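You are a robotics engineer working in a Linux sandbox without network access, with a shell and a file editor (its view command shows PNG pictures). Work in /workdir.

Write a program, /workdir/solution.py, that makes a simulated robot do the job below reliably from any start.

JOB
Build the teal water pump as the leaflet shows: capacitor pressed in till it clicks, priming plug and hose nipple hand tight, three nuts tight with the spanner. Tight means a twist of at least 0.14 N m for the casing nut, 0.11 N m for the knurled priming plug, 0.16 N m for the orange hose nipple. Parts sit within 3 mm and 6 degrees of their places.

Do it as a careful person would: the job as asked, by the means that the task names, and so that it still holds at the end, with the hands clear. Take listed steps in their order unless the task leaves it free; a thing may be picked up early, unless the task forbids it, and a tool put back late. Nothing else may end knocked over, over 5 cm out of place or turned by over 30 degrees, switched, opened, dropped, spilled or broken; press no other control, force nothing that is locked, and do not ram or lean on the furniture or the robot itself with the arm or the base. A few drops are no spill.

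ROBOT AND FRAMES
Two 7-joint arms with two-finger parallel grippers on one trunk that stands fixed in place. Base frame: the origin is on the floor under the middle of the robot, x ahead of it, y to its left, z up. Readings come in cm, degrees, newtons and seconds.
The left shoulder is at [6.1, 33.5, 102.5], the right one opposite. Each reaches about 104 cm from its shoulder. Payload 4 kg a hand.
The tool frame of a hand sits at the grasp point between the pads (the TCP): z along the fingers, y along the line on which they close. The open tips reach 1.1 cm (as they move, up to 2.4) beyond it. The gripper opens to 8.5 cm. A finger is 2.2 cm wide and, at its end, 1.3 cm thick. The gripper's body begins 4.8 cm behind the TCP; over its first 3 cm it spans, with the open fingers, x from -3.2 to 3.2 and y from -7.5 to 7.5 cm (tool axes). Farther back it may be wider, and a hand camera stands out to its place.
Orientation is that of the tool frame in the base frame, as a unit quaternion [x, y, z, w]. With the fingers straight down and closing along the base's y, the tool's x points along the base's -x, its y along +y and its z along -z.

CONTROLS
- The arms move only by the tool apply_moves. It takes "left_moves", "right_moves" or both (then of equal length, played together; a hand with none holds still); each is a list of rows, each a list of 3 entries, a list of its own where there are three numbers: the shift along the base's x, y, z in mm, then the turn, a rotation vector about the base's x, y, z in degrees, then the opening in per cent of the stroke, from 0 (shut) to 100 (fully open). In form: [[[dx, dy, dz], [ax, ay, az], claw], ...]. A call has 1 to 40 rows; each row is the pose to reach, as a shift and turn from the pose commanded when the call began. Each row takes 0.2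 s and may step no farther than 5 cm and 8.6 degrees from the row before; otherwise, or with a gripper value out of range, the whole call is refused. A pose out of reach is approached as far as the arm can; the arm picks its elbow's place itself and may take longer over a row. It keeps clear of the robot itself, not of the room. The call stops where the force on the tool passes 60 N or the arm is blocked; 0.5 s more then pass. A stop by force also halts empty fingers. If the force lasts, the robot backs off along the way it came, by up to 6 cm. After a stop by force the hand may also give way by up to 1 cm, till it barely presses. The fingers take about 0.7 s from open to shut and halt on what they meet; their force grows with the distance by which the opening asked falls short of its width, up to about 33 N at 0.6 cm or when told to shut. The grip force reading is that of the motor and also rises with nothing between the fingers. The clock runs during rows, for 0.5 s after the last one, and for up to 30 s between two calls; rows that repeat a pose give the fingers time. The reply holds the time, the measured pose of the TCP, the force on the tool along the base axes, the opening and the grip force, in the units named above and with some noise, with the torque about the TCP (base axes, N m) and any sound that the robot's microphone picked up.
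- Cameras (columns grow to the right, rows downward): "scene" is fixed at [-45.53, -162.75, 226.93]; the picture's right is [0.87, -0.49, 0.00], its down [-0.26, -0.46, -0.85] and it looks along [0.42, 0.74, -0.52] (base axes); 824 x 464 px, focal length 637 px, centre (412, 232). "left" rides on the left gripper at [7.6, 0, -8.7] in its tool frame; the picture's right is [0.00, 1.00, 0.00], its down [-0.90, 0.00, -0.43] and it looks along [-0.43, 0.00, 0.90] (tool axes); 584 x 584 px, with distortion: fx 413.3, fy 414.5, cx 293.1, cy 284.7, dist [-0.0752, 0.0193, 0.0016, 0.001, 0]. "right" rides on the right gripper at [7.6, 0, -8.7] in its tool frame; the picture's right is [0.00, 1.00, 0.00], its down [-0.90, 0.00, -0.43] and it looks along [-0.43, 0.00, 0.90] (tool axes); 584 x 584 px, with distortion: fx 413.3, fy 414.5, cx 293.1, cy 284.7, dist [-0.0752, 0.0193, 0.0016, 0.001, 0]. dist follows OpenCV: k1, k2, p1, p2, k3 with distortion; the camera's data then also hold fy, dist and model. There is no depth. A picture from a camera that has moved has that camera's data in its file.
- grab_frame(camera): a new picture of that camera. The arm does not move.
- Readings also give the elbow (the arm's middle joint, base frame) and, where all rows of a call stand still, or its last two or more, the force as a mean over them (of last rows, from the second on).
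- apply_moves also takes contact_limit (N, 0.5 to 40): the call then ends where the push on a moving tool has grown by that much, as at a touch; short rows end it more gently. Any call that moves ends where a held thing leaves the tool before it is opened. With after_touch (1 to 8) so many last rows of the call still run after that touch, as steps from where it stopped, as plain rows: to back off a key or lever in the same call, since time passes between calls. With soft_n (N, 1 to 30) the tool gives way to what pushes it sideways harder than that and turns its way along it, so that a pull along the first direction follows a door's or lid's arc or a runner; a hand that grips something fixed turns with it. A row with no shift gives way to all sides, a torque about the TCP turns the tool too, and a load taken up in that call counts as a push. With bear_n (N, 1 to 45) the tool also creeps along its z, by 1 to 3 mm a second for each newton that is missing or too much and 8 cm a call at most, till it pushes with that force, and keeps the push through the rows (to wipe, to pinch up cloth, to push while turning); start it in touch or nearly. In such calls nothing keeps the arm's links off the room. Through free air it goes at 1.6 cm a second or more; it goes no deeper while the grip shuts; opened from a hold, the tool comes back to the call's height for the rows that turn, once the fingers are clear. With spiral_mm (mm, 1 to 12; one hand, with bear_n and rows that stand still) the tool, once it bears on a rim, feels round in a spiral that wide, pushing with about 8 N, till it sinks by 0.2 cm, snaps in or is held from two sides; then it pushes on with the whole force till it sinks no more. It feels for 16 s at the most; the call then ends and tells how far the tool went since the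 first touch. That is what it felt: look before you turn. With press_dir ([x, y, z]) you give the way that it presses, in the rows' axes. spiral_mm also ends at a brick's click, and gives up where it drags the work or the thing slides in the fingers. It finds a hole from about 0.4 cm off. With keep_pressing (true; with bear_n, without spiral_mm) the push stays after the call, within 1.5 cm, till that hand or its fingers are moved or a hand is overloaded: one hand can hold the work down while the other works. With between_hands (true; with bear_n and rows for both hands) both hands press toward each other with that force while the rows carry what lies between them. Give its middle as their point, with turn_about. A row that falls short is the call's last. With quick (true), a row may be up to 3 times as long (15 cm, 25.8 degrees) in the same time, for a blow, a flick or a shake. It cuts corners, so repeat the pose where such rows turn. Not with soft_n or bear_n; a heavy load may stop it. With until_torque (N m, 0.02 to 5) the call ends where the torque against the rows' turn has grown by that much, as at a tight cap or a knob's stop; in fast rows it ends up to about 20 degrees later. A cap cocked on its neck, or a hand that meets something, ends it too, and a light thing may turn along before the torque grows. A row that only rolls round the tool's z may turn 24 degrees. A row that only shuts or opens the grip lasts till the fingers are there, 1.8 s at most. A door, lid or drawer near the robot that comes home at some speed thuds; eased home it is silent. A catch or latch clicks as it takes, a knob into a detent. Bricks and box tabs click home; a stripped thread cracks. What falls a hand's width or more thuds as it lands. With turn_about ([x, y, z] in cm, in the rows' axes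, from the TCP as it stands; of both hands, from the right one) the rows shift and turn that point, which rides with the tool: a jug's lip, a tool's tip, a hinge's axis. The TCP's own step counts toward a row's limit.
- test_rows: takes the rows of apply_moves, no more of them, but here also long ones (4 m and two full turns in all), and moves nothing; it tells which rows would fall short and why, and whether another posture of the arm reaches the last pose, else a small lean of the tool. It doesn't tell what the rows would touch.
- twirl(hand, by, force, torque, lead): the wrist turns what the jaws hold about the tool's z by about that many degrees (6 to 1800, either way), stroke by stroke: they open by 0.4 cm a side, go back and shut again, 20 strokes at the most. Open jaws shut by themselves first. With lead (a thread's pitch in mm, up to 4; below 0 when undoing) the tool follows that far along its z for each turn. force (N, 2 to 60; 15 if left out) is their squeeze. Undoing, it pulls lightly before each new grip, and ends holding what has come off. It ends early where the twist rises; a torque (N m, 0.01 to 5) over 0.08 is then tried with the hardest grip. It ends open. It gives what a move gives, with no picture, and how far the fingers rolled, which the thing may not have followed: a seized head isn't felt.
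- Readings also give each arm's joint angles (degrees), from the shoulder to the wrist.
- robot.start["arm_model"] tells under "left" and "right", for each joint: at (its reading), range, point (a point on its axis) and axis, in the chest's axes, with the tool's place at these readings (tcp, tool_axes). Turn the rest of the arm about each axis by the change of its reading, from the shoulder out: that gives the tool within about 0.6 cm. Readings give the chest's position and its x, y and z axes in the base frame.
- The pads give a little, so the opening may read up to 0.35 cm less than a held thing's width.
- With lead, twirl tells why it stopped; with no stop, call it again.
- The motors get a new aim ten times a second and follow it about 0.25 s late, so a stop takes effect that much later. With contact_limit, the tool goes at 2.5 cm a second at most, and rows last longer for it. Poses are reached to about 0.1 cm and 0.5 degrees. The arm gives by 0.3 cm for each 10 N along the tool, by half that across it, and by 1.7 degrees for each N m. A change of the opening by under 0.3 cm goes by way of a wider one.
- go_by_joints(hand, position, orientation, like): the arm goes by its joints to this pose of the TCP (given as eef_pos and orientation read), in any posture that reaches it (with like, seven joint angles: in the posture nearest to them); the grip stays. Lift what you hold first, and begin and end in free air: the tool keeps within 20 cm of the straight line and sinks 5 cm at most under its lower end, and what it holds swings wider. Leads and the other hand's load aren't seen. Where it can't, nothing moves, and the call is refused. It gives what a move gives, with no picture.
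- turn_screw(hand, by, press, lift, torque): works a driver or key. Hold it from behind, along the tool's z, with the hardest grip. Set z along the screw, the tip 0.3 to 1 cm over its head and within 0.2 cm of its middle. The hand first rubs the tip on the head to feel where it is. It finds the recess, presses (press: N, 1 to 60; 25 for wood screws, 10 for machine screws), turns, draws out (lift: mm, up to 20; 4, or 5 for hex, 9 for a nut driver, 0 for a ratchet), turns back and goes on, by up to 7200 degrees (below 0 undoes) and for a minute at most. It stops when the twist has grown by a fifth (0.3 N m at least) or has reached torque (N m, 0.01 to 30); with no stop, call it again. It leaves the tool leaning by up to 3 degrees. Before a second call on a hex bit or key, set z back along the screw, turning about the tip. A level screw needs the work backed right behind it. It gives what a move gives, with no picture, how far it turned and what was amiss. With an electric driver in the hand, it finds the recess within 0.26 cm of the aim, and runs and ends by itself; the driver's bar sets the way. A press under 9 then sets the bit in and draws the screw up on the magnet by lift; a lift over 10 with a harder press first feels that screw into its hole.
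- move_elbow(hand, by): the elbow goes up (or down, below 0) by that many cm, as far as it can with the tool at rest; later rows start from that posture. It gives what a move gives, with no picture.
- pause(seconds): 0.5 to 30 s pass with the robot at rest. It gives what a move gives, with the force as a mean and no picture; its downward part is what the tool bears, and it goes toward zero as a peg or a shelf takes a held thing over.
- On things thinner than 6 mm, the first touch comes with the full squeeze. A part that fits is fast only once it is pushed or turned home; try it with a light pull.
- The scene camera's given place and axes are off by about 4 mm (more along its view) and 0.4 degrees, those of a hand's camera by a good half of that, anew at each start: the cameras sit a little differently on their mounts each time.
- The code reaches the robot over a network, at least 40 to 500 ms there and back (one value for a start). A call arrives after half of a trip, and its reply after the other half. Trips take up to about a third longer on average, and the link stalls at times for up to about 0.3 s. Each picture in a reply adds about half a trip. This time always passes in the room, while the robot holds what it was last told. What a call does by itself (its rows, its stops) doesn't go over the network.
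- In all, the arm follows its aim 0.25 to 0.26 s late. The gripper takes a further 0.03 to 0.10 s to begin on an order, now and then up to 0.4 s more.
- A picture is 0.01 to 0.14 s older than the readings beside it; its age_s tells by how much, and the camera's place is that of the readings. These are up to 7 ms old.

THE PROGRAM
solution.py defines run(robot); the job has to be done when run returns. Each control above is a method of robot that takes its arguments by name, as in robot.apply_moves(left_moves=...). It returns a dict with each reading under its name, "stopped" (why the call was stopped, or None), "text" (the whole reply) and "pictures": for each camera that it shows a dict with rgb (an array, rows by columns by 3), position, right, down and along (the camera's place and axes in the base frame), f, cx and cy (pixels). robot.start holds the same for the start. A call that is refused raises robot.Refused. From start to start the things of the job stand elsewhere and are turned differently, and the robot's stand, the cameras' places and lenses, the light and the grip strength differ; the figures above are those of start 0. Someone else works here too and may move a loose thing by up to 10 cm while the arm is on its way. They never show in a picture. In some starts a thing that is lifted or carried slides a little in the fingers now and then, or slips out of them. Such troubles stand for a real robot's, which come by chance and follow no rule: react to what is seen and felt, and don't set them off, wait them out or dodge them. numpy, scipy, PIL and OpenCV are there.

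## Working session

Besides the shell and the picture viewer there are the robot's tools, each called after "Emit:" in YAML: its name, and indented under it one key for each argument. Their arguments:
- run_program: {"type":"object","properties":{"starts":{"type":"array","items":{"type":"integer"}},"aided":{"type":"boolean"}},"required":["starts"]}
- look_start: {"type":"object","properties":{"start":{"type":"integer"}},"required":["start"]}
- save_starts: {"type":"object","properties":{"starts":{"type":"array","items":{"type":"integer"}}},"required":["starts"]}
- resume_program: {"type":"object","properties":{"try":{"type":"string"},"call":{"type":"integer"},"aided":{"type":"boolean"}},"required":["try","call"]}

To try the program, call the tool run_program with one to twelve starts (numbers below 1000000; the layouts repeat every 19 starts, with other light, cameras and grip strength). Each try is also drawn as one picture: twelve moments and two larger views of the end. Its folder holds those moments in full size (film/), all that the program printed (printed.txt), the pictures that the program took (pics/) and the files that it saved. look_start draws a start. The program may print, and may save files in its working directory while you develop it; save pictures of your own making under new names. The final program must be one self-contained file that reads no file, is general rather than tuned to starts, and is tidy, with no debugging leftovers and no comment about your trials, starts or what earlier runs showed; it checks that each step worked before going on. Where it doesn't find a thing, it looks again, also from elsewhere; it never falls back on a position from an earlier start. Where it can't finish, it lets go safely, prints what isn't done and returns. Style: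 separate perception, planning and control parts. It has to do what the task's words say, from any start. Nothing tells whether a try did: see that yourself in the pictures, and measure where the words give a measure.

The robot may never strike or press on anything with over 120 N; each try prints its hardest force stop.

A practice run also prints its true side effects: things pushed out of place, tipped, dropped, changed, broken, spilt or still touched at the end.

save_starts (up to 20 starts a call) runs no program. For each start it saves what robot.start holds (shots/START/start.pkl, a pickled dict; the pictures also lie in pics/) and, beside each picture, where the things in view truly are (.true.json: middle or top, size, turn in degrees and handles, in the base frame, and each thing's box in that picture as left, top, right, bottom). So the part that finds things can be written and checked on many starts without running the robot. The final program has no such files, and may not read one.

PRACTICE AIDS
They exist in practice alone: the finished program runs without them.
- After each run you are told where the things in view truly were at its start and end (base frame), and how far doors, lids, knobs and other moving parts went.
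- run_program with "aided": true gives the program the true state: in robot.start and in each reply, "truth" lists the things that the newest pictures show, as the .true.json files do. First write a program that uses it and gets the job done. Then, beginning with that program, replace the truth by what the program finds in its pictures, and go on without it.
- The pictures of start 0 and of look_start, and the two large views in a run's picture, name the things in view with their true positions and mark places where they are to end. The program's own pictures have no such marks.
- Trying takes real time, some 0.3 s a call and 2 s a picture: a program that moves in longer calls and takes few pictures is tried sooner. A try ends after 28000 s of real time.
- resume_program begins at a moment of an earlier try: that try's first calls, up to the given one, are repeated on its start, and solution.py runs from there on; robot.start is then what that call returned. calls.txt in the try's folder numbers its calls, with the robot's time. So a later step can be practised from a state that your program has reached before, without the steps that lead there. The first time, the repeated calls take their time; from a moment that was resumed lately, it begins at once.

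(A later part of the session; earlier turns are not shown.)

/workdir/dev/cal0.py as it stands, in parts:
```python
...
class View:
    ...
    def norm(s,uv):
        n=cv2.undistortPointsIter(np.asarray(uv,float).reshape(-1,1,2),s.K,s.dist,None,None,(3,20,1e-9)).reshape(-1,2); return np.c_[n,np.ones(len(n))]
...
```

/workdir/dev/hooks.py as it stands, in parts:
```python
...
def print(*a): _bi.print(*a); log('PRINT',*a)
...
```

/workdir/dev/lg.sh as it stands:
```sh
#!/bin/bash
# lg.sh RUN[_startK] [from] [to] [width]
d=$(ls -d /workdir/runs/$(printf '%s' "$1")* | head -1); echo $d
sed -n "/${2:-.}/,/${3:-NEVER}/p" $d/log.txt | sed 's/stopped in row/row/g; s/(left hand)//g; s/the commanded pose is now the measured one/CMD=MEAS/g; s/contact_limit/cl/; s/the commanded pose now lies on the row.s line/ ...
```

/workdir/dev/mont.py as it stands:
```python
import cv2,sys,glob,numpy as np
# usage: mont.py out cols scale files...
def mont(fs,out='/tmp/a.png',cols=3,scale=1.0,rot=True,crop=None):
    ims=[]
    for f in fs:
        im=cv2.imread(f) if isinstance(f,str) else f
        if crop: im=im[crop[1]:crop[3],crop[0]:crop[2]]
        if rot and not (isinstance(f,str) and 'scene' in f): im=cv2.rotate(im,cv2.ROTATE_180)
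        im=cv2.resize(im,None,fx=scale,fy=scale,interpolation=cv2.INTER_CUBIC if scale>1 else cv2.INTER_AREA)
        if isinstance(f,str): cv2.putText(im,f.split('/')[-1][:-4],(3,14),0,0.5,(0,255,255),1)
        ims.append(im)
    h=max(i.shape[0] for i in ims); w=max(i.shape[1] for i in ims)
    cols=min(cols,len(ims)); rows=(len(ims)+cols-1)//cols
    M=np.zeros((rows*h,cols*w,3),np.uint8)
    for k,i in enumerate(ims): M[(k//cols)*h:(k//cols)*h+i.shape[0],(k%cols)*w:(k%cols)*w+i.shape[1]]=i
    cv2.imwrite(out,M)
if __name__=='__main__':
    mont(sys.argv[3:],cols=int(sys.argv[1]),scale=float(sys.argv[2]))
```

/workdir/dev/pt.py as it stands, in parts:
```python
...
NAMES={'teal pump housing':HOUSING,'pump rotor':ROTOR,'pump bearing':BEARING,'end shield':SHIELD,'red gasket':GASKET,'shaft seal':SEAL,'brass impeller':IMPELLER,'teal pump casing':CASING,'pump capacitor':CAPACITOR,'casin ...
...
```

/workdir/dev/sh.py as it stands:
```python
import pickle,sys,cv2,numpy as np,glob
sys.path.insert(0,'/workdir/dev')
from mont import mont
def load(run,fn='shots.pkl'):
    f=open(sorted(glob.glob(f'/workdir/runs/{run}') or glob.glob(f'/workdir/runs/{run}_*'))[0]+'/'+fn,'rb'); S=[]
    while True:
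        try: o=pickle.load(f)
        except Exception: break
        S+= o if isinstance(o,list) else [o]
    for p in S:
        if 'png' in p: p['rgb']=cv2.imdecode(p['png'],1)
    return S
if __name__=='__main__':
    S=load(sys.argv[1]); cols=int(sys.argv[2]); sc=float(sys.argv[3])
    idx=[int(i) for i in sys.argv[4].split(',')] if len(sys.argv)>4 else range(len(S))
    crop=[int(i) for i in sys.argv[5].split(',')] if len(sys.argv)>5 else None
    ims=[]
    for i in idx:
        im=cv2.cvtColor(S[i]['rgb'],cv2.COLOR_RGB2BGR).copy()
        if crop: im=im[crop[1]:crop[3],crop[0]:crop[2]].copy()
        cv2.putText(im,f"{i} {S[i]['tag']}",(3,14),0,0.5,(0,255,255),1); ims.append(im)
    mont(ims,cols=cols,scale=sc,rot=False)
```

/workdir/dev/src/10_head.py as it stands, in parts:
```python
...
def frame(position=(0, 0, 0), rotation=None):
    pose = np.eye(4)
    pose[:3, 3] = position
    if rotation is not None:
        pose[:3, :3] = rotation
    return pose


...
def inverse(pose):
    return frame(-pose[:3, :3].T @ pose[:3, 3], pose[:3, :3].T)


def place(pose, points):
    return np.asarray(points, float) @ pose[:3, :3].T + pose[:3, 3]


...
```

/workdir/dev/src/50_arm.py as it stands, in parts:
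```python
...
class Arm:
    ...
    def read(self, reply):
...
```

```bash
cd /workdir; dev/lg.sh 025_start6 "STEP 1 " "PRINT" 330 | tail -62
```

```text
/workdir/runs/025_start6
STEP 1 fitting the capacitor call 26 t57.0 real 201 cpu 37
#27 apply [1] [0.0,0.3,7.8] r0.4 c100  t88.0 -> [62.0,32.02,93.21] y0.5 l55.0 F[0.3,-1.1,1.1] T[0.02,0.02,0.0] w8.53 g0.1 e31 
#28 go_by   t91.7 -> [64.49,30.82,93.16] y2.0 l28.2 F[0.1,-0.1,0.4] T[0.01,0.0,-0.03] w8.53 g0.0 e30 
#29 apply [3] [0.0,0.0,-64.7] r0.0 c100  t92.9 -> [64.48,30.82,86.71] y2.0 l28.2 F[-0.2,-0.8,-0.1] T[-0.01,0.05,0.01] w8.53 g0.0 e30 
#30 apply [2] [0.0,0.0,0.0] r0.0 c64  t94.3 -> [64.46,30.82,86.68] y2.0 l28.1 F[-0.5,0.2,-0.1] T[0.0,0.02,0.02] w5.54 g0.1 e30 
#32 picture 8 
    sight_pump refine (76.01,31.19,74.05) y2.1 l0.0 d[-0.   -0.03  0.  ] dy0.0 s0.69
#33 apply [14] [32.8,0.7,-61.8] r0.0 c64 {'cl': 10} t99.3 -> [67.8,30.86,80.5] y2.0 l28.1 F[0.1,0.1,0.0] T[0.0,0.01,-0.02] w5.54 g0.0 e31 
#34 apply [2] [0.0,0.0,0.0] r0.0 c0  t100.8 -> [67.79,30.88,80.54] y2.1 l28.2 F[1.8,2.5,-0.5] T[-0.15,-0.03,0.13] w3.65 g33.4 e30 
#35 apply [8] [-25.2,-5.9,0.0] r2.1 c0  t103.0 -> [65.41,30.31,80.53] y-0.3 l28.2 F[3.1,0.1,-0.6] T[0.22,-0.04,0.04] w3.65 g34.6 e31 
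#36 apply [2] [0.0,0.0,0.0] r0.0 c64  t104.7 -> [65.4,30.31,80.53] y-0.3 l28.2 F[0.0,0.2,-0.2] T[0.01,0.01,0.0] w5.48 g0.0 e31 
#37 apply [3] [-32.9,0.2,61.8] r0.0 c64  t105.9 -> [61.84,30.28,86.68] y-0.3 l28.4 F[0.3,-0.6,-0.5] T[-0.04,-0.04,-0.02] w5.48 g0.0 e31 
#38 apply [3] [-1.1,-0.4,64.7] r0.4 c64  t107.1 -> [61.78,30.36,93.19] y-0.2 l28.1 F[1.4,0.7,0.4] T[-0.02,-0.03,-0.02] w5.48 g0.0 e31 
#39 go_by   t109.2 -> [70.35,30.28,99.95] y0.1 l25.5 F[0.1,-0.3,-0.5] T[0.01,-0.01,0.0] w5.48 g0.1 e30 
#41 picture 9 T housing [72.2,30.4,81.4] y-89.0 t0
    find_pump detect housing (73.63,30.38,74.05) y0.7 l0.0 s0.66 | (71.64,41.16,74.05) y13.4 l0.0 s0.15
    find_pump refine (73.63,30.37,74.05) y0.7 l0.0 d[ 0. -0.  0.] dy-0.0 s0.66
    fetch choose_grasp (np.float64(-25.0), 25)
#42 go_by   t113.6 -> [68.41,2.36,93.12] y-24.8 l24.8 F[0.1,-0.4,-0.4] T[0.01,-0.03,0.05] w5.48 g0.1 e19 
#43 apply [2] [0.0,0.0,-53.9] r0.0 c64  t114.7 -> [68.41,2.49,87.76] y-24.6 l24.9 F[0.2,0.1,0.9] T[0.02,0.0,0.0] w5.48 g0.2 e19 
#44 apply [2] [0.0,0.0,0.0] r0.0 c54  t115.9 -> [68.49,2.47,87.77] y-25.0 l24.9 F[0.7,-0.2,0.3] T[0.0,0.03,-0.01] w4.56 g0.1 e19 
#46 picture 10 T plug [75.5,-7.2,74.6] y-90.0 t90; plug [75.5,-11.2,74.6] y-90.0 t90; lead [62.4,-13.2,74.2] yNone tNone
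    spot detect capacitor (68.90,2.21,75.85) y0.0 l0.0 s0.80
#47 apply [6] [-0.1,-0.1,-27.0] r0.0 c54 {'cl': 6} t119.2 -> [68.47,2.42,85.03] y-25.0 l24.9 F[-0.1,0.4,0.0] T[0.02,-0.02,-0.04] w4.56 g0.0 e18 
#48 apply [14] [0.0,0.0,-35.0] r0.0 c54 {'cl': 5} t122.7 -> [68.46,2.44,81.53] y-25.0 l24.9 F[-0.2,0.3,0.0] T[0.01,0.0,0.01] w4.56 g0.1 e18 
#49 apply [4] [0.0,0.0,0.0] r0.0 c54  t124.1 -> [68.47,2.43,81.57] y-25.2 l24.9 F[1.0,-0.5,0.0] T[0.01,0.0,-0.04] w4.56 g0.1 e18 
#50 apply [2] [0.0,0.0,0.0] r0.0 c0  t125.7 -> [68.47,2.43,81.57] y-25.2 l24.9 F[-0.1,-0.1,0.1] T[-0.01,-0.02,0.01] w2.99 g33.8 e18 
#51 apply [3] [0.0,0.0,30.0] r0.0 c0  t127.0 -> [68.42,2.44,84.61] y-25.2 l24.9 F[-0.7,0.0,-0.1] T[-0.04,0.03,-0.01] w2.99 g33.6 e18 
#53 picture 11 T capacitor [68.9,2.3,81.7] y-93.0 t0
    check_hold in_hand capacitor (68.92,2.26,78.80) y-24.8 l0.4 change p[ 0.06  0.03 -0.07] r[ 0.4 -0.2  0.2] s0.70
#54 apply [4] [0.3,0.5,117.8] r0.4 c0  t130.2 -> [68.39,2.43,96.39] y-25.0 l24.9 F[-1.1,0.8,-0.1] T[0.01,0.01,0.02] w2.99 g33.5 e19 
#55 go_by   t132.6 -> [58.96,30.26,97.18] y0.6 l24.7 F[0.4,-0.3,-1.3] T[0.0,0.0,0.0] w2.99 g33.3 e31 
#57 picture 12 T capacitor [59.4,30.2,94.2] y-68.0 t0
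    sight_pump refine (73.64,30.37,74.05) y0.7 l0.0 d[ 0.01 -0.01  0.  ] dy-0.1 s0.70
    check_hold in_hand capacitor (58.81,30.18,91.10) y0.8 l5.8 change p[-0.69 -0.01 -0.27] r[0.3 5.8 0.1] s0.69
#58 apply [3] [66.0,1.2,-12.4] r5.8 c0  t135.5 -> [65.58,30.4,95.9] y0.7 l30.4 F[-0.2,-0.8,-0.6] T[-0.05,0.01,0.0] w2.99 g34.0 e31 
#60 picture 13 T capacitor [66.3,30.4,93.1] y-68.0 t6
    check_hold in_hand capacitor (65.97,30.24,89.94) y0.5 l0.7 change p[ 0.04 -0.07  0.06] r[-0.6  0.2 -0.4] s0.73
#61 apply [6] [-0.6,0.0,-83.1] r0.8 c0  t138.9 -> [65.49,30.44,87.55] y0.5 l30.5 F[-0.3,-0.2,-0.4] T[0.0,-0.03,0.03] w2.99 g33.6 e31 
#62 apply [4] [0.0,0.0,-7.5] r0.0 c0  t140.4 -> [65.41,30.37,86.88] y0.3 l30.5 F[-0.1,0.9,-1.0] T[0.01,0.01,0.04] w2.99 g33.8 e31 
#63 apply [4] [0.6,0.0,-0.2] r0.4 c0  t141.8 -> [65.54,30.41,86.84] y1.0 l31.0 F[-0.2,0.7,-0.5] T[-0.01,0.01,0.02] w2.99 g33.6 e31 
#64 apply [4] [-0.2,-0.2,0.0] r0.5 c0  t143.2 -> [65.54,30.4,86.82] y0.5 l30.9 F[-0.2,0.9,-0.5] T[0.0,-0.02,-0.03] w2.99 g33.9 e30 
#65 apply [4] [-0.2,-0.2,0.1] r0.5 c0  t144.7 -> [65.5,30.32,86.82] y0.3 l30.5 F[-0.2,-0.5,-1.3] T[0.0,0.0,0.02] w2.99 g33.5 e31 
#66 apply [4] [0.0,0.3,0.1] r0.4 c0  t146.1 -> [65.54,30.4,86.79] y1.0 l30.9 F[0.3,-0.2,-0.3] T[0.01,0.03,-0.01] w2.99 g33.8 e31 
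    foot_height 6.75
    foot_height 6.75
#67 apply [9] [-0.0,-0.0,-17.5] r0.0 c0 {'cl': 6} t148.1 -> [65.51,30.32,86.24] y1.0 l30.9 F[-0.2,-1.3,0.6] T[0.0,0.02,0.02] w2.99 g34.1 e31 row 6 : the force on the tool changed by as much as was asked; CMD=LINE,as far along as the tool got
    foot_height 6.20
#68 apply [32] [-0.0,-0.0,-25.0] r0.0 c0 {'cl': 6} t150.0 -> [65.51,30.32,86.24] y1.0 l30.9 F[0.3,-0.4,0.3] T[0.04,0.0,0.03] w2.99 g34.0 e31 row 7 : the force on the tool changed by as much as was asked; CMD=LINE,as far along as the tool got
    foot_height 6.20
    foot_height 6.20
#69 apply [32] [-0.0,-0.0,-25.0] r0.0 c0 {'cl': 12} t153.1 -> [65.49,30.27,86.23] y0.6 l31.2 F[0.0,0.3,0.8] T[-0.04,0.0,-0.01] w2.99 g34.0 e31 row 12 : the force on the tool changed by as much as was asked; CMD=LINE,as far along as the tool got
    foot_height 6.19
#70 apply [13] [-0.2,0.1,96.1] r0.2 c0  t156.3 -> [65.5,30.37,95.88] y0.8 l30.9 F[-0.6,0.3,-0.5] T[0.0,-0.01,-0.02] w2.99 g33.8 e30 
PRINT fitting the capacitor: it stops short of its seat
```

```bash
cd /workdir; cat > /tmp/sl.py <<'E'
exec(open('dev/pt.py').read())
import glob
for d in sorted(glob.glob('runs/02[45]_start*')):
    f=open(d+'/shots.pkl','rb'); S=[]
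    while True:
        try: S.append(pickle.load(f))
        except Exception: break
    last={}
    out=[]
    for i,p in enumerate(S):
        tool=frame(p['tcp'],Rotation.from_quat(p['quat']).as_matrix())
        for t in p['truth'] or []:
            if t['name'] not in NAMES or t['name']=='teal pump housing': continue
            c=place(inverse(tool),t['centre'])
            part=NAMES[t['name']]
            if np.linalg.norm(c)<9 and p['width']<6.2 and t['foot_top_z'][0]>74+part.rest+1 and c[2]<7:
                k=t['name']
                if k in last and i-last[k][0]<=1 and abs(last[k][2]-p['width'])<0.3:
                    dd=c-last[k][1]
                    if 0.2<np.linalg.norm(dd)<3: out.append(f"{k.split()[-1]}@{i}:{np.round(dd,2)} t{t.get('tilt')}")
                last[k]=(i,c,p['width'])
    print(d,out)
E
python3 /tmp/sl.py
```

```text
runs/024_start0 []
runs/024_start1 []
runs/024_start2 []
runs/024_start3 []
runs/024_start4 ['casing@53:[-0.13 -0.09  0.23] t2']
runs/024_start7 []
runs/025_start1 ['casing@83:[-0.21 -0.02 -2.93] t0', 'impeller@88:[0.01 0.12 2.72] t0', 'impeller@89:[-0.13 -0.04 -2.75] t0', 'nut@94:[ 0.05 -0.02 -0.25] t40', 'spanner@98:[-0.16 -0.03  0.21] t1', 'impeller@108:[-0.34 -0.14  0.03] t0', 'impeller@116:[-0.28 -0.1   0.02] t0', 'impeller@119:[ 0.21 -0.03 -0.42] t0', 'impeller@121:[-0.28 -0.05  0.01] t0', 'impeller@122:[ 0.34  0.11 -0.05] t0', 'impeller@123:[-0.4  -0.1   0.02] t0', 'gasket@124:[ 0.44  0.1  -0.37] t0', 'impeller@124:[ 0.45  0.09 -0.37] t0', 'impeller@125:[-0.46 -0.25  0.01] t0', 'impeller@126:[ 0.3   0.25 -0.05] t0', 'impeller@128:[-0.56 -0.17  0.07] t0', 'impeller@129:[ 0.35  0.12 -0.29] t0', 'impeller@130:[-1.07 -0.42  0.09] t0', 'impeller@131:[ 0.84  0.32 -0.03] t0', 'casing@131:[ 1.04  0.31 -0.03] t0', 'impeller@132:[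 0.27  0.16 -0.01] t0', 'gasket@133:[-0.43 -0.11 -0.05] t0', 'impeller@133:[-0.43 -0.11 -0.05] t0', 'impeller@134:[ 0.37  0.04 -0.22] t0', 'casing@134:[ 0.48  0.02 -0.22] t0', 'impeller@135:[-0.41 -0.19  0.04] t0', 'casing@135:[-0.52 -0.17  0.04] t0', 'impeller@137:[0.25 0.14 0.05] t0', 'casing@137:[0.32 0.13 0.04] t0', 'casing@138:[-0.2  -0.03 -0.05] t0', 'impeller@139:[ 0.35  0.07 -0.15] t0', 'casing@139:[ 0.47  0.05 -0.14] t0', 'impeller@140:[-0.59 -0.12 -0.02] t0', 'casing@140:[-0.73 -0.1  -0.01] t0', 'impeller@141:[ 0.67  0.13 -0.04] t0', 'impeller@142:[-0.65 -0.1   0.05] t0', 'impeller@143:[ 0.49  0.09 -0.04] t0', 'casing@143:[ 0.63  0.07 -0.04] t0']
runs/025_start10 ['seal@48:[-0.05  0.03 -0.33] t3', 'impeller@70:[ 0.02 -0.08 -2.88] t0', 'casing@70:[-0.03 -0.08 -2.98] t0']
runs/025_start11 []
runs/025_start12 ['impeller@68:[-0.07  0.01 -2.74] t0', 'casing@68:[-0.1   0.01 -2.88] t0', 'impeller@74:[-0.02 -0.05 -2.49] t0', 'nut@79:[-0.01 -0.07 -0.46] t69', 'nut@85:[ 0.42 -0.03 -0.76] t1']
runs/025_start13 []
runs/025_start2 ['capacitor@12:[-0.7   0.03  1.42] t2', 'casing@60:[ 0.05 -0.13 -2.87] t0']
runs/025_start5 ['casing@60:[-0.18 -0.01 -2.87] t0']
runs/025_start6 []
runs/025_start8 []
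runs/025_start9 ['casing@62:[-0.02  0.03 -2.92] t0', 'impeller@66:[ 0.05  0.02 -2.79] t0']
```

```bash
cd /workdir; python3 dev/sh.py 025_start6 3 0.8 11,12,13
```

```text
(no output)
```

View /tmp/a.png

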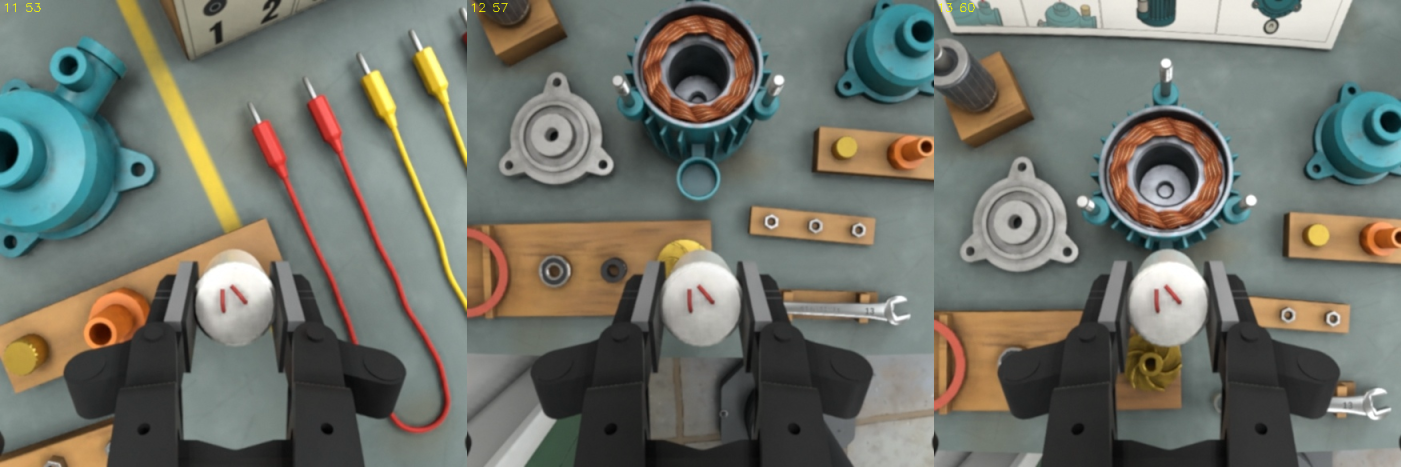

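```bash
cd /workdir; dev/lg.sh 025_start5 "STEP 9 " "PRINT" 300 | grep -v "^#[0-9]* apply \[\(5\|8\|9\|32\)\].*\(quick\|until\)" | cut -c1-250
```

```text
/workdir/runs/025_start5
STEP 9 running down nut 1 call 330 t687.2 real 730 cpu 68
    fetch choose_grasp (np.float64(5.284310984578298), 0.0)
#331 go_by   t693.2 -> [60.41,14.63,96.89] y5.3 l0.3 F[0.4,-0.2,0.0] T[0.01,0.03,-0.02] w8.53 g0.1 e23 
#332 apply [6] [0.0,0.0,-150.8] r0.0 c100  t695.4 -> [60.52,14.65,81.89] y5.3 l0.3 F[-0.3,-0.7,-0.7] T[0.03,0.01,0.04] w8.53 g0.1 e21 
#333 apply [2] [0.0,0.0,0.0] r0.0 c27  t697.3 -> [60.48,14.66,81.85] y5.3 l0.3 F[-0.7,0.1,-0.1] T[0.04,0.02,0.0] w2.32 g0.0 e21 
#335 picture 57 
    spot detect nut (59.73,14.64,75.24) y5.6 l0.0 s0.76 | (59.22,13.65,75.24) y-18.2 l0.0 s0.08
#336 apply [6] [-0.1,0.2,-27.0] r0.3 c27 {'cl': 6} t701.5 -> [60.33,14.64,79.11] y5.8 l0.3 F[0.2,0.2,0.2] T[-0.02,-0.03,0.0] w2.32 g0.0 e21 
#337 apply [6] [0.0,0.0,-13.5] r0.0 c27 {'cl': 5} t703.7 -> [60.35,14.64,77.81] y5.8 l0.3 F[-0.5,0.1,-0.2] T[-0.01,-0.03,0.0] w2.32 g0.0 e20 
#338 apply [4] [0.0,0.0,0.0] r0.0 c27  t705.4 -> [60.35,14.64,77.81] y5.8 l0.3 F[0.5,-0.2,0.5] T[0.0,0.02,0.03] w2.32 g0.0 e20 
#339 apply [4] [0.1,0.4,-0.1] r0.3 c27  t707.2 -> [60.35,14.65,77.82] y5.3 l0.4 F[-0.5,0.0,1.1] T[0.05,0.02,-0.01] w2.32 g0.0 e21 
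#340 apply [4] [0.1,0.3,-0.2] r0.5 c27  t708.9 -> [60.4,14.74,77.75] y5.8 l0.5 F[0.4,0.3,-1.2] T[0.01,-0.03,-0.01] w2.32 g0.0 e21 
#341 apply [2] [0.0,0.0,0.0] r0.0 c0  t710.4 -> [60.41,14.73,77.76] y5.7 l0.4 F[-0.2,-0.5,-0.6] T[-0.01,0.03,0.01] w1.31 g40.0 e21 
#342 apply [3] [0.0,0.0,30.0] r0.0 c0  t711.9 -> [60.43,14.75,80.81] y5.7 l0.4 F[-0.5,0.4,0.4] T[-0.04,-0.04,0.01] w1.31 g40.2 e21 
#344 picture 58 T nut [59.8,14.7,78.5] y-85.0 t0
    check_hold in_hand nut (59.74,14.63,78.26) y6.3 l0.5 change p[ 0.01 -0.02  0.01] r[-0.4 -0.3  0.7] s0.59
#345 apply [6] [0.1,-0.3,161.6] r0.2 c0  t716.5 -> [60.37,14.74,96.98] y5.7 l0.4 F[-1.1,0.6,0.5] T[0.01,0.0,0.01] w1.31 g39.3 e23 
#346 go_by   t720.6 -> [71.75,32.05,97.35] y-31.4 l15.2 F[-0.3,0.0,-0.1] T[0.0,-0.02,-0.01] w1.29 g40.2 e33 
#348 picture 59 T nut [71.7,32.0,95.0] y-122.0 t15
    sight_pump refine (70.18,36.30,74.04) y-61.4 l0.0 d[-0.01 -0.01  0.  ] dy0.1 s0.34
#349 apply [3] [17.0,-10.5,-15.0] r15.0 c0  t724.5 -> [73.53,30.97,95.89] y-31.5 l0.2 F[-0.2,0.7,-0.4] T[0.0,0.0,-0.01] w1.29 g39.5 e31 
#350 apply [1] [0.0,0.0,-24.0] r0.0 c0  t725.8 -> [73.5,30.95,93.48] y-31.4 l0.2 F[0.0,-0.2,0.0] T[0.03,0.0,-0.02] w1.29 g39.7 e31 
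#352 picture 60 T nut [73.0,31.3,91.2] y-122.0 t1
    check_hold in_hand nut (72.92,31.26,90.99) y-31.1 l0.8 change p[ 0.02 -0.01  0.05] r[ 0.2  1.2 -0.2] s0.53
    sight_stud refine (72.85,31.37,88.92) y0.0 l0.0 d[-0.01 -0.02  0.  ] dy0.0 s0.40
#353 apply [5] [-0.1,0.2,-18.5] r0.0 c0  t730.1 -> [73.46,31.0,91.69] y-31.4 l0.1 F[-0.6,1.1,-1.1] T[-0.04,0.03,0.01] w1.29 g40.0 e30 
#354 apply [4] [-0.1,0.5,-0.6] r0.0 c0  t731.9 -> [73.46,31.02,91.56] y-31.4 l0.1 F[0.5,-0.3,0.4] T[-0.02,-0.01,-0.04] w1.29 g39.8 e30 
#355 apply [4] [-0.1,0.3,0.1] r0.0 c0  t733.6 -> [73.47,31.11,91.55] y-31.4 l0.1 F[-0.7,0.1,0.5] T[-0.01,0.0,-0.02] w1.29 g39.4 e30 
#356 apply [4] [-0.2,-0.2,0.2] r0.0 c0  t735.4 -> [73.47,31.11,91.56] y-31.4 l0.1 F[-0.3,0.9,0.0] T[-0.01,0.01,0.04] w1.29 g39.8 e31 
#357 apply [4] [-0.2,-0.2,0.1] r0.0 c0  t737.1 -> [73.49,31.1,91.67] y-31.4 l0.1 F[0.7,-0.1,-0.9] T[-0.01,0.0,-0.03] w1.29 g39.8 e31 
#358 apply [4] [-0.3,-0.1,-0.5] r0.0 c0  t739.0 -> [73.35,31.04,91.57] y-31.4 l0.1 F[-0.1,-0.3,0.2] T[0.02,0.03,0.02] w1.29 g39.8 e31 
#359 apply [22] [-0.0,-0.0,-11.0] r0.0 c0 {'cl': 3} t742.8 -> [73.39,31.03,90.92] y-31.4 l0.2 F[0.0,0.1,-0.6] T[-0.03,-0.05,-0.03] w1.29 g39.4 e31 row 14 : the force on the tool changed by as much as was asked; CMD=LINE,as far along as the tool got
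    foot_height 14.41
    foot_height 14.41
#395 apply [2] [0.0,0.0,0.0] r0.0 c19  t892.8 -> [73.23,30.97,90.12] y-33.0 l0.4 F[0.9,0.2,0.4] T[0.01,0.0,0.02] w1.65 g0.1 e22 
#396 apply [2] [0.0,0.0,0.0] r0.0 c11  t894.3 -> [73.23,30.96,90.12] y-33.0 l0.4 F[-0.5,-0.7,0.6] T[0.03,0.01,0.0] w1.28 g20.4 e22 
#398 apply [2] [0.0,0.0,0.0] r0.0 c19  t896.9 -> [73.23,30.94,90.12] y-34.6 l0.3 F[0.0,-0.1,0.9] T[-0.01,0.01,-0.01] w1.63 g0.0 e22 
#399 apply [2] [0.0,0.0,0.0] r0.0 c11  t898.4 -> [73.23,30.95,90.12] y-34.7 l0.3 F[-0.2,-0.6,-0.7] T[0.02,0.0,0.01] w1.28 g19.9 e22 
#400 apply [2] [0.0,0.0,0.0] r0.0 c22  t899.9 -> [73.23,30.95,90.12] y-34.6 l0.3 F[-0.4,-1.1,0.4] T[0.0,0.01,0.01] w1.95 g0.1 e22 
#401 apply [3] [0.0,0.0,40.0] r0.0 c22  t901.4 -> [73.18,30.96,94.07] y-34.6 l0.3 F[-0.7,0.0,-0.5] T[-0.01,0.0,0.01] w1.95 g0.0 e23 
STEP 10 running down nut 2 call 401 t901.4 real 1073 cpu 71
    fetch choose_grasp (np.float64(6.4025468397455825), 0.0)
#402 apply [1] [-0.5,0.1,28.0] r0.2 c22  t902.6 -> [73.24,30.91,96.76] y-34.6 l0.3 F[0.6,-0.2,-1.1] T[0.03,0.02,0.01] w1.95 g0.1 e25 
#403 go_by   t907.3 -> [60.8,10.17,96.98] y6.1 l0.2 F[0.6,0.7,-0.4] T[0.02,0.03,-0.01] w1.95 g0.2 e20 
#404 apply [6] [0.0,0.0,-150.8] r0.0 c22  t909.4 -> [60.9,10.14,81.96] y6.1 l0.0 F[-0.2,-0.1,-0.2] T[0.0,0.02,-0.01] w1.95 g0.1 e18 
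#405 apply [2] [0.0,0.0,0.0] r0.0 c27  t910.7 -> [60.86,10.17,81.95] y6.5 l0.0 F[0.4,-0.4,1.1] T[0.02,-0.02,0.03] w2.33 g0.1 e18 
#407 picture 61 T housing [69.5,37.5,81.4] y-152.0 t0; rotor [70.2,36.2,83.7] y-157.0 t0; bearing [70.2,36.2,85.7] y-152.0 t0; shield [70.6,35.4,86.1] y-152.0 t0; gasket [70.2,36.3,86.5] y-153.0 t1; impeller [70.1,36.2,89.5] y-151.0 t0; casing [70.0,
    spot detect nut (60.15,10.15,75.24) y6.5 l0.0 s0.75 | (59.46,11.34,75.24) y15.4 l0.0 s0.07
#408 apply [6] [0.0,0.1,-27.0] r0.1 c27 {'cl': 6} t915.0 -> [60.76,10.25,79.15] y6.5 l0.0 F[-1.2,-1.3,0.4] T[0.01,-0.02,-0.03] w2.33 g0.1 e18 
#409 apply [6] [0.0,0.0,-13.5] r0.0 c27 {'cl': 5} t917.2 -> [60.78,10.24,77.82] y6.5 l0.1 F[-0.1,-0.8,-0.1] T[0.0,0.04,-0.02] w2.33 g0.1 e18 
#410 apply [4] [0.0,0.0,0.0] r0.0 c27  t918.9 -> [60.79,10.24,77.87] y6.5 l0.0 F[-0.5,0.0,0.7] T[-0.02,-0.02,0.03] w2.33 g0.1 e18 
#411 apply [2] [0.0,0.0,0.0] r0.0 c0  t920.5 -> [60.79,10.24,77.87] y6.5 l0.0 F[0.0,-0.4,0.2] T[0.04,0.02,0.02] w1.3 g39.6 e18 
#412 apply [3] [0.0,0.0,30.0] r0.0 c0  t922.0 -> [60.73,10.21,80.84] y6.5 l0.0 F[-0.4,-0.1,-0.2] T[0.04,0.01,0.02] w1.3 g39.9 e18 
#414 picture 62 T nut [60.2,10.2,78.5] y-84.0 t0
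    check_hold in_hand nut (60.07,10.13,78.26) y7.2 l0.9 change p[-0.03  0.02  0.03] r[-0.4 -0.9  0.7] s0.58
#415 apply [6] [-0.5,-0.2,161.3] r0.1 c0  t926.5 -> [60.7,10.18,97.07] y6.5 l0.0 F[-0.7,0.6,0.4] T[-0.05,0.02,-0.01] w1.3 g39.5 e21 
#416 go_by   t930.5 -> [73.11,39.77,97.43] y88.3 l15.1 F[-0.4,0.2,0.6] T[0.04,0.01,0.0] w1.3 g39.7 e29 
#418 picture 63 T nut [72.8,31.3,87.9] y115.0 t0; nut [73.1,39.8,95.0] y-2.0 t15
    sight_pump refine (70.17,36.10,74.04) y-62.6 l0.0 d[-0.02 -0.2   0.  ] dy-1.2 s0.27
#419 go_by   t938.4 -> [59.02,36.31,103.68] y0.3 l25.7 F[0.6,-0.6,0.3] T[0.01,0.02,0.02] w1.3 g40.0 e33 
#421 picture 64 T nut [59.5,36.3,101.3] y-91.0 t26
    find_pump detect pump (70.18,36.14,74.04) y-61.9 l0.0 s0.51 | (64.51,36.29,74.04) y-0.9 l0.0 s0.09
    find_pump refine (70.18,36.14,74.04) y-61.9 l0.0 d[ 0. -0.  0.] dy-0.0 s0.51
PRINT running down nut 2: the pump was not where it had been
```

```bash
cd /workdir; python3 dev/sh.py 025_start5 3 0.85 58,59,60,62,63,64
```

```text
(no output)
```

View /tmp/a.png

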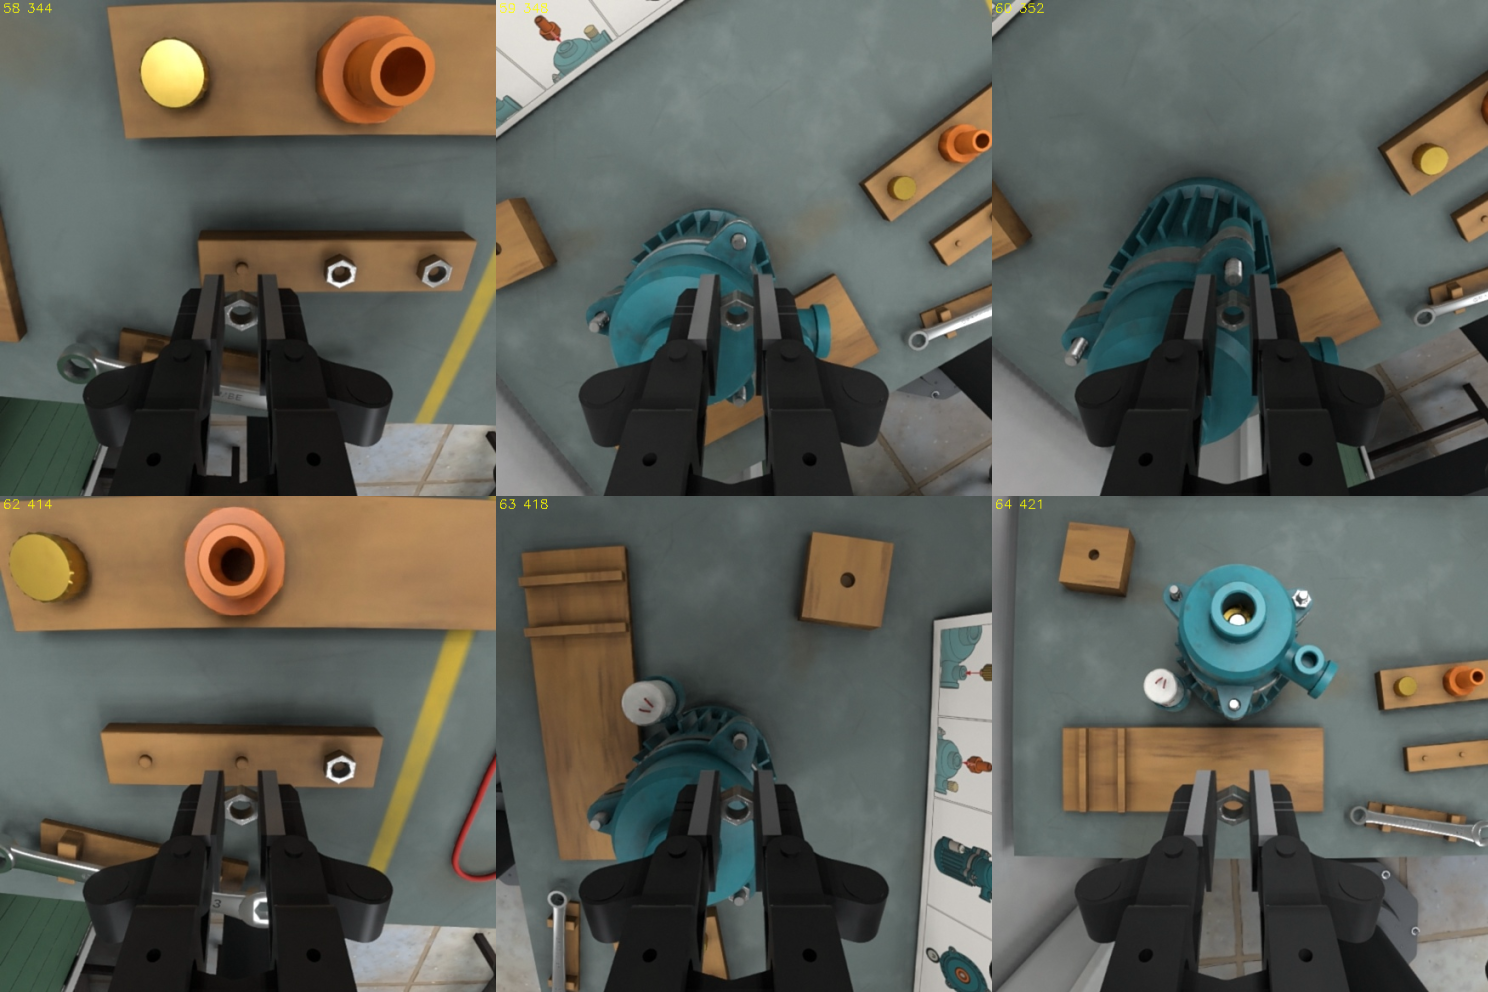

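```bash
cd /workdir; dev/lg.sh 025_start9 "STEP 10 " "PRINT" 330 | tail -32| cut -c1-300; dev/lg.sh 025_start10 "STEP 10 " "PRINT" 330 | tail -22| cut -c1-300
```

```text
#401 apply [6] [0.0,0.0,-150.8] r0.0 c22  t888.6 -> [62.09,17.08,81.73] y1.1 l0.0 F[0.3,-0.6,0.1] T[0.02,0.03,0.0] w1.96 g0.0 e22 
#402 apply [2] [0.0,0.0,0.0] r0.0 c27  t889.9 -> [62.04,17.1,81.64] y1.1 l0.1 F[-0.6,-0.2,0.0] T[0.01,0.0,0.0] w2.32 g0.1 e23 
#404 picture 63 T housing [70.3,36.8,81.4] y-151.0 t0; impeller [71.0,35.6,89.5] y-149.0 t0; casing [70.9,34.3,89.7] y-151.0 t1; capacitor [67.3,42.2,81.3] y-118.0 t0
    spot detect nut (61.32,17.08,75.18) y1.3 l0.0 s0.78 | (60.78,16.13,75.18) y-20.6 l0.0 s0.09
#405 apply [6] [-0.5,0.0,-27.0] r0.0 c27 {'cl': 6} t894.2 -> [61.97,17.09,79.01] y1.1 l0.1 F[-0.6,-0.3,0.2] T[-0.01,0.02,-0.02] w2.32 g0.0 e22 
#406 apply [6] [0.0,0.0,-13.5] r0.0 c27 {'cl': 5} t897.0 -> [61.95,17.07,77.77] y1.1 l0.1 F[0.7,-0.6,0.4] T[0.03,-0.02,-0.02] w2.32 g0.1 e22 
#407 apply [4] [0.0,0.0,0.0] r0.0 c27  t898.7 -> [61.94,17.07,77.76] y1.1 l0.1 F[0.4,0.0,0.4] T[0.02,0.0,0.0] w2.32 g0.0 e22 
#408 apply [2] [0.0,0.0,0.0] r0.0 c0  t900.2 -> [61.96,17.08,77.78] y1.1 l0.1 F[-0.4,0.5,0.6] T[0.0,0.02,0.01] w1.3 g37.8 e22 
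#409 apply [3] [0.0,0.0,30.0] r0.0 c0  t901.8 -> [62.01,17.07,80.83] y1.1 l0.1 F[-1.5,-0.6,0.1] T[0.02,0.0,0.01] w1.3 g37.9 e22 
#411 picture 64 T nut [61.3,17.0,78.5] y-89.0 t1
    check_hold in_hand nut (61.31,16.99,78.26) y1.4 l1.4 change p[-0.04 -0.08  0.06] r[-0.3  1.3  0.1] s0.66
#412 apply [6] [0.2,-0.2,161.3] r0.2 c0  t906.9 -> [61.93,17.17,96.84] y1.1 l0.1 F[-0.3,-0.3,-0.1] T[0.02,0.01,-0.03] w1.3 g37.5 e24 
#413 go_by   t911.8 -> [73.76,39.14,97.22] y89.7 l15.0 F[0.7,-0.4,-1.0] T[0.02,-0.01,-0.03] w1.3 g37.8 e29 
#415 picture 65 T nut [73.7,39.1,94.9] y-1.0 t15; nut [73.8,30.7,87.9] y150.0 t0
    sight_pump refine (71.01,35.50,73.98) y-60.7 l0.0 d[ 0.01 -0.09  0.  ] dy-0.4 s0.33
#416 apply [3] [0.5,18.9,-15.0] r15.0 c0  t915.5 -> [73.82,40.95,95.82] y89.6 l0.3 F[0.3,-0.3,0.4] T[-0.02,-0.01,-0.03] w1.3 g37.8 e36 
#417 apply [1] [0.0,0.0,-24.0] r0.0 c0  t916.7 -> [73.76,40.95,93.27] y89.6 l0.2 F[0.3,-0.8,0.2] T[0.02,-0.01,-0.03] w1.3 g38.3 e35 
#419 picture 66 T gasket [71.0,35.6,86.5] y-155.0 t0; nut [73.8,40.3,91.0] y0.0 t0
    check_hold in_hand nut (73.79,40.26,90.77) y91.1 l0.8 change p[-0.01  0.04  0.01] r[ 0.2 -0.4  1.3] s0.64
    sight_stud refine (73.89,40.32,88.86) y0.0 l0.0 d[0.02 0.01 0.  ] dy0.0 s0.58
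#420 apply [5] [0.6,0.2,-18.1] r0.0 c0  t920.9 -> [73.81,40.97,91.53] y89.6 l0.2 F[0.5,-0.5,-0.1] T[0.01,0.01,-0.02] w1.3 g37.6 e34 
#421 apply [4] [0.3,0.3,0.4] r0.0 c0  t922.6 -> [73.81,40.97,91.53] y89.6 l0.2 F[-0.7,-0.2,0.6] T[0.0,0.01,0.01] w1.3 g37.7 e34 
#422 apply [4] [0.3,0.3,0.4] r0.0 c0  t924.2 -> [73.97,40.99,91.62] y89.6 l0.2 F[-0.8,-0.6,-0.4] T[-0.02,0.04,-0.02] w1.3 g38.0 e35 
#423 apply [4] [-0.6,0.1,-0.2] r0.0 c0  t925.9 -> [73.87,41.02,91.62] y89.6 l0.2 F[-0.3,0.5,0.2] T[0.02,0.01,0.01] w1.3 g38.1 e34 
#424 apply [22] [-0.0,-0.0,-11.0] r0.0 c0 {'cl': 3} t929.7 -> [73.87,41.06,90.92] y89.6 l0.2 F[0.2,0.4,-0.2] T[0.03,-0.02,-0.01] w1.3 g37.9 e35 row 14 : the force on the tool changed by as much as was asked; CMD=LINE,as far along as the tool got
    foot_height 14.41
    foot_height 14.41
#425 apply [8] [6.2,-3.4,-0.5] r60.0 c11 {'until_torque': 0.06} t932.2 -> [74.44,40.72,90.92] y29.8 l0.1 F[-2.4,-0.2,-0.5] T[0.04,0.06,-0.01] w1.3 g16.5 e36 
#426 apply [5] [-6.2,3.4,0.0] r60.0 c11 {'quick': True} t936.4 -> [73.85,41.12,90.86] y89.8 l0.4 F[-0.2,0.3,-2.4] T[0.0,-0.02,0.0] w1.3 g13.0 e33 
#427 apply [8] [6.2,-3.4,-0.2] r60.0 c11 {'until_torque': 0.06} t938.9 -> [74.5,40.75,90.88] y29.5 l0.2 F[0.2,-0.6,-2.8] T[0.01,-0.03,-0.02] w1.3 g13.1 e34 
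#428 apply [5] [-6.2,3.4,0.0] r60.0 c11 {'quick': True} t941.6 -> [73.89,41.09,91.34] y89.8 l0.3 F[0.1,0.3,3.9] T[-0.04,0.01,0.03] w0.9 g0.2 e32 
PRINT running down nut 2: it is no longer between the fingers
#491 picture 72 T nut [61.4,8.2,78.5] y-89.0 t0
    check_hold in_hand nut (61.46,8.21,78.26) y2.0 l0.3 change p[ 0.06 -0.05  0.02] r[-0.2  0.1  0.3] s0.58
#492 apply [6] [-0.8,0.1,161.3] r0.3 c0  t914.8 -> [62.09,8.26,96.88] y1.6 l0.2 F[-0.7,0.3,-0.2] T[-0.02,0.0,-0.01] w1.28 g44.9 e20 
#493 go_by   t918.8 -> [73.72,39.4,97.37] y87.0 l14.9 F[-0.4,0.4,-0.5] T[0.03,0.02,0.03] w1.28 g44.5 e29 
#495 picture 73 T nut [73.7,39.3,95.0] y-3.0 t15
    sight_pump refine (70.75,36.09,74.07) y-63.1 l0.0 d[ 0.05 -0.    0.  ] dy-0.1 s0.33
#496 apply [3] [1.7,19.9,-15.0] r15.0 c0  t921.4 -> [73.71,41.36,96.03] y86.9 l0.3 F[-0.8,-0.4,-0.1] T[0.02,-0.02,-0.04] w1.28 g45.0 e36 
#497 apply [1] [0.0,0.0,-24.0] r0.0 c0  t922.4 -> [73.6,41.36,93.57] y86.9 l0.3 F[0.1,0.1,-0.7] T[-0.01,0.02,0.03] w1.28 g44.5 e35 
#499 picture 74 T gasket [70.8,36.1,86.5] y-162.0 t0; nut [73.6,40.7,91.2] y-3.0 t0
    check_hold in_hand nut (73.59,40.84,91.00) y86.6 l0.9 change p[0.04 0.01 0.03] r[ 0.1  0.9 -0.9] s0.68
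    sight_stud refine (73.84,40.80,88.95) y0.0 l0.0 d[0.03 0.02 0.  ] dy0.0 s0.56
#500 apply [5] [0.4,-0.2,-18.3] r0.0 c0  t925.6 -> [73.72,41.37,91.61] y86.9 l0.3 F[-0.1,-0.6,-0.7] T[0.04,0.05,-0.01] w1.28 g44.5 e35 
#501 apply [4] [0.9,-0.2,0.4] r0.0 c0  t927.0 -> [73.89,41.33,91.63] y86.9 l0.3 F[-0.1,-0.8,-0.1] T[-0.01,0.0,-0.02] w1.28 g44.0 e35 
#502 apply [22] [-0.0,-0.0,-11.0] r0.0 c0 {'cl': 3} t930.5 -> [73.87,41.36,91.0] y86.9 l0.2 F[-1.9,0.1,0.3] T[-0.04,0.07,0.01] w1.28 g45.3 e35 row 14 : the force on the tool changed by as much as was asked; CMD=LINE,as far along as the tool got
    foot_height 14.40
    foot_height 14.40
#503 apply [8] [3.7,-3.7,-0.5] r60.0 c11 {'until_torque': 0.06} t932.7 -> [74.4,40.97,90.98] y27.2 l0.2 F[-1.4,1.6,0.1] T[0.05,0.05,0.0] w1.28 g19.3 e36 
#504 apply [5] [-3.7,3.7,0.0] r60.0 c11 {'quick': True} t935.6 -> [73.9,41.34,91.0] y87.1 l0.2 F[-2.2,0.8,0.5] T[0.02,0.05,-0.03] w1.28 g17.9 e33 
#505 apply [8] [3.7,-3.7,-0.2] r60.0 c11 {'until_torque': 0.06} t937.9 -> [74.42,41.01,90.98] y27.1 l0.2 F[1.8,0.9,-0.1] T[0.03,-0.05,-0.01] w1.28 g17.2 e34 
#506 apply [5] [-3.7,3.7,0.0] r60.0 c11 {'quick': True} t940.3 -> [73.91,41.39,91.14] y87.0 l0.1 F[-0.4,1.9,2.4] T[0.03,0.05,-0.02] w1.28 g12.4 e32 
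#507 apply [32] [0.0,0.0,-0.8] r0.0 c11 {'quick': True} t941.9 -> [74.32,41.08,91.34] y50.8 l0.4 F[0.1,0.2,0.6] T[0.0,0.01,-0.01] w0.93 g0.1 e36 row 3 : the held thing left the tool; CMD=MEAS
PRINT running down nut 2: the fingers met something beside the nut
```

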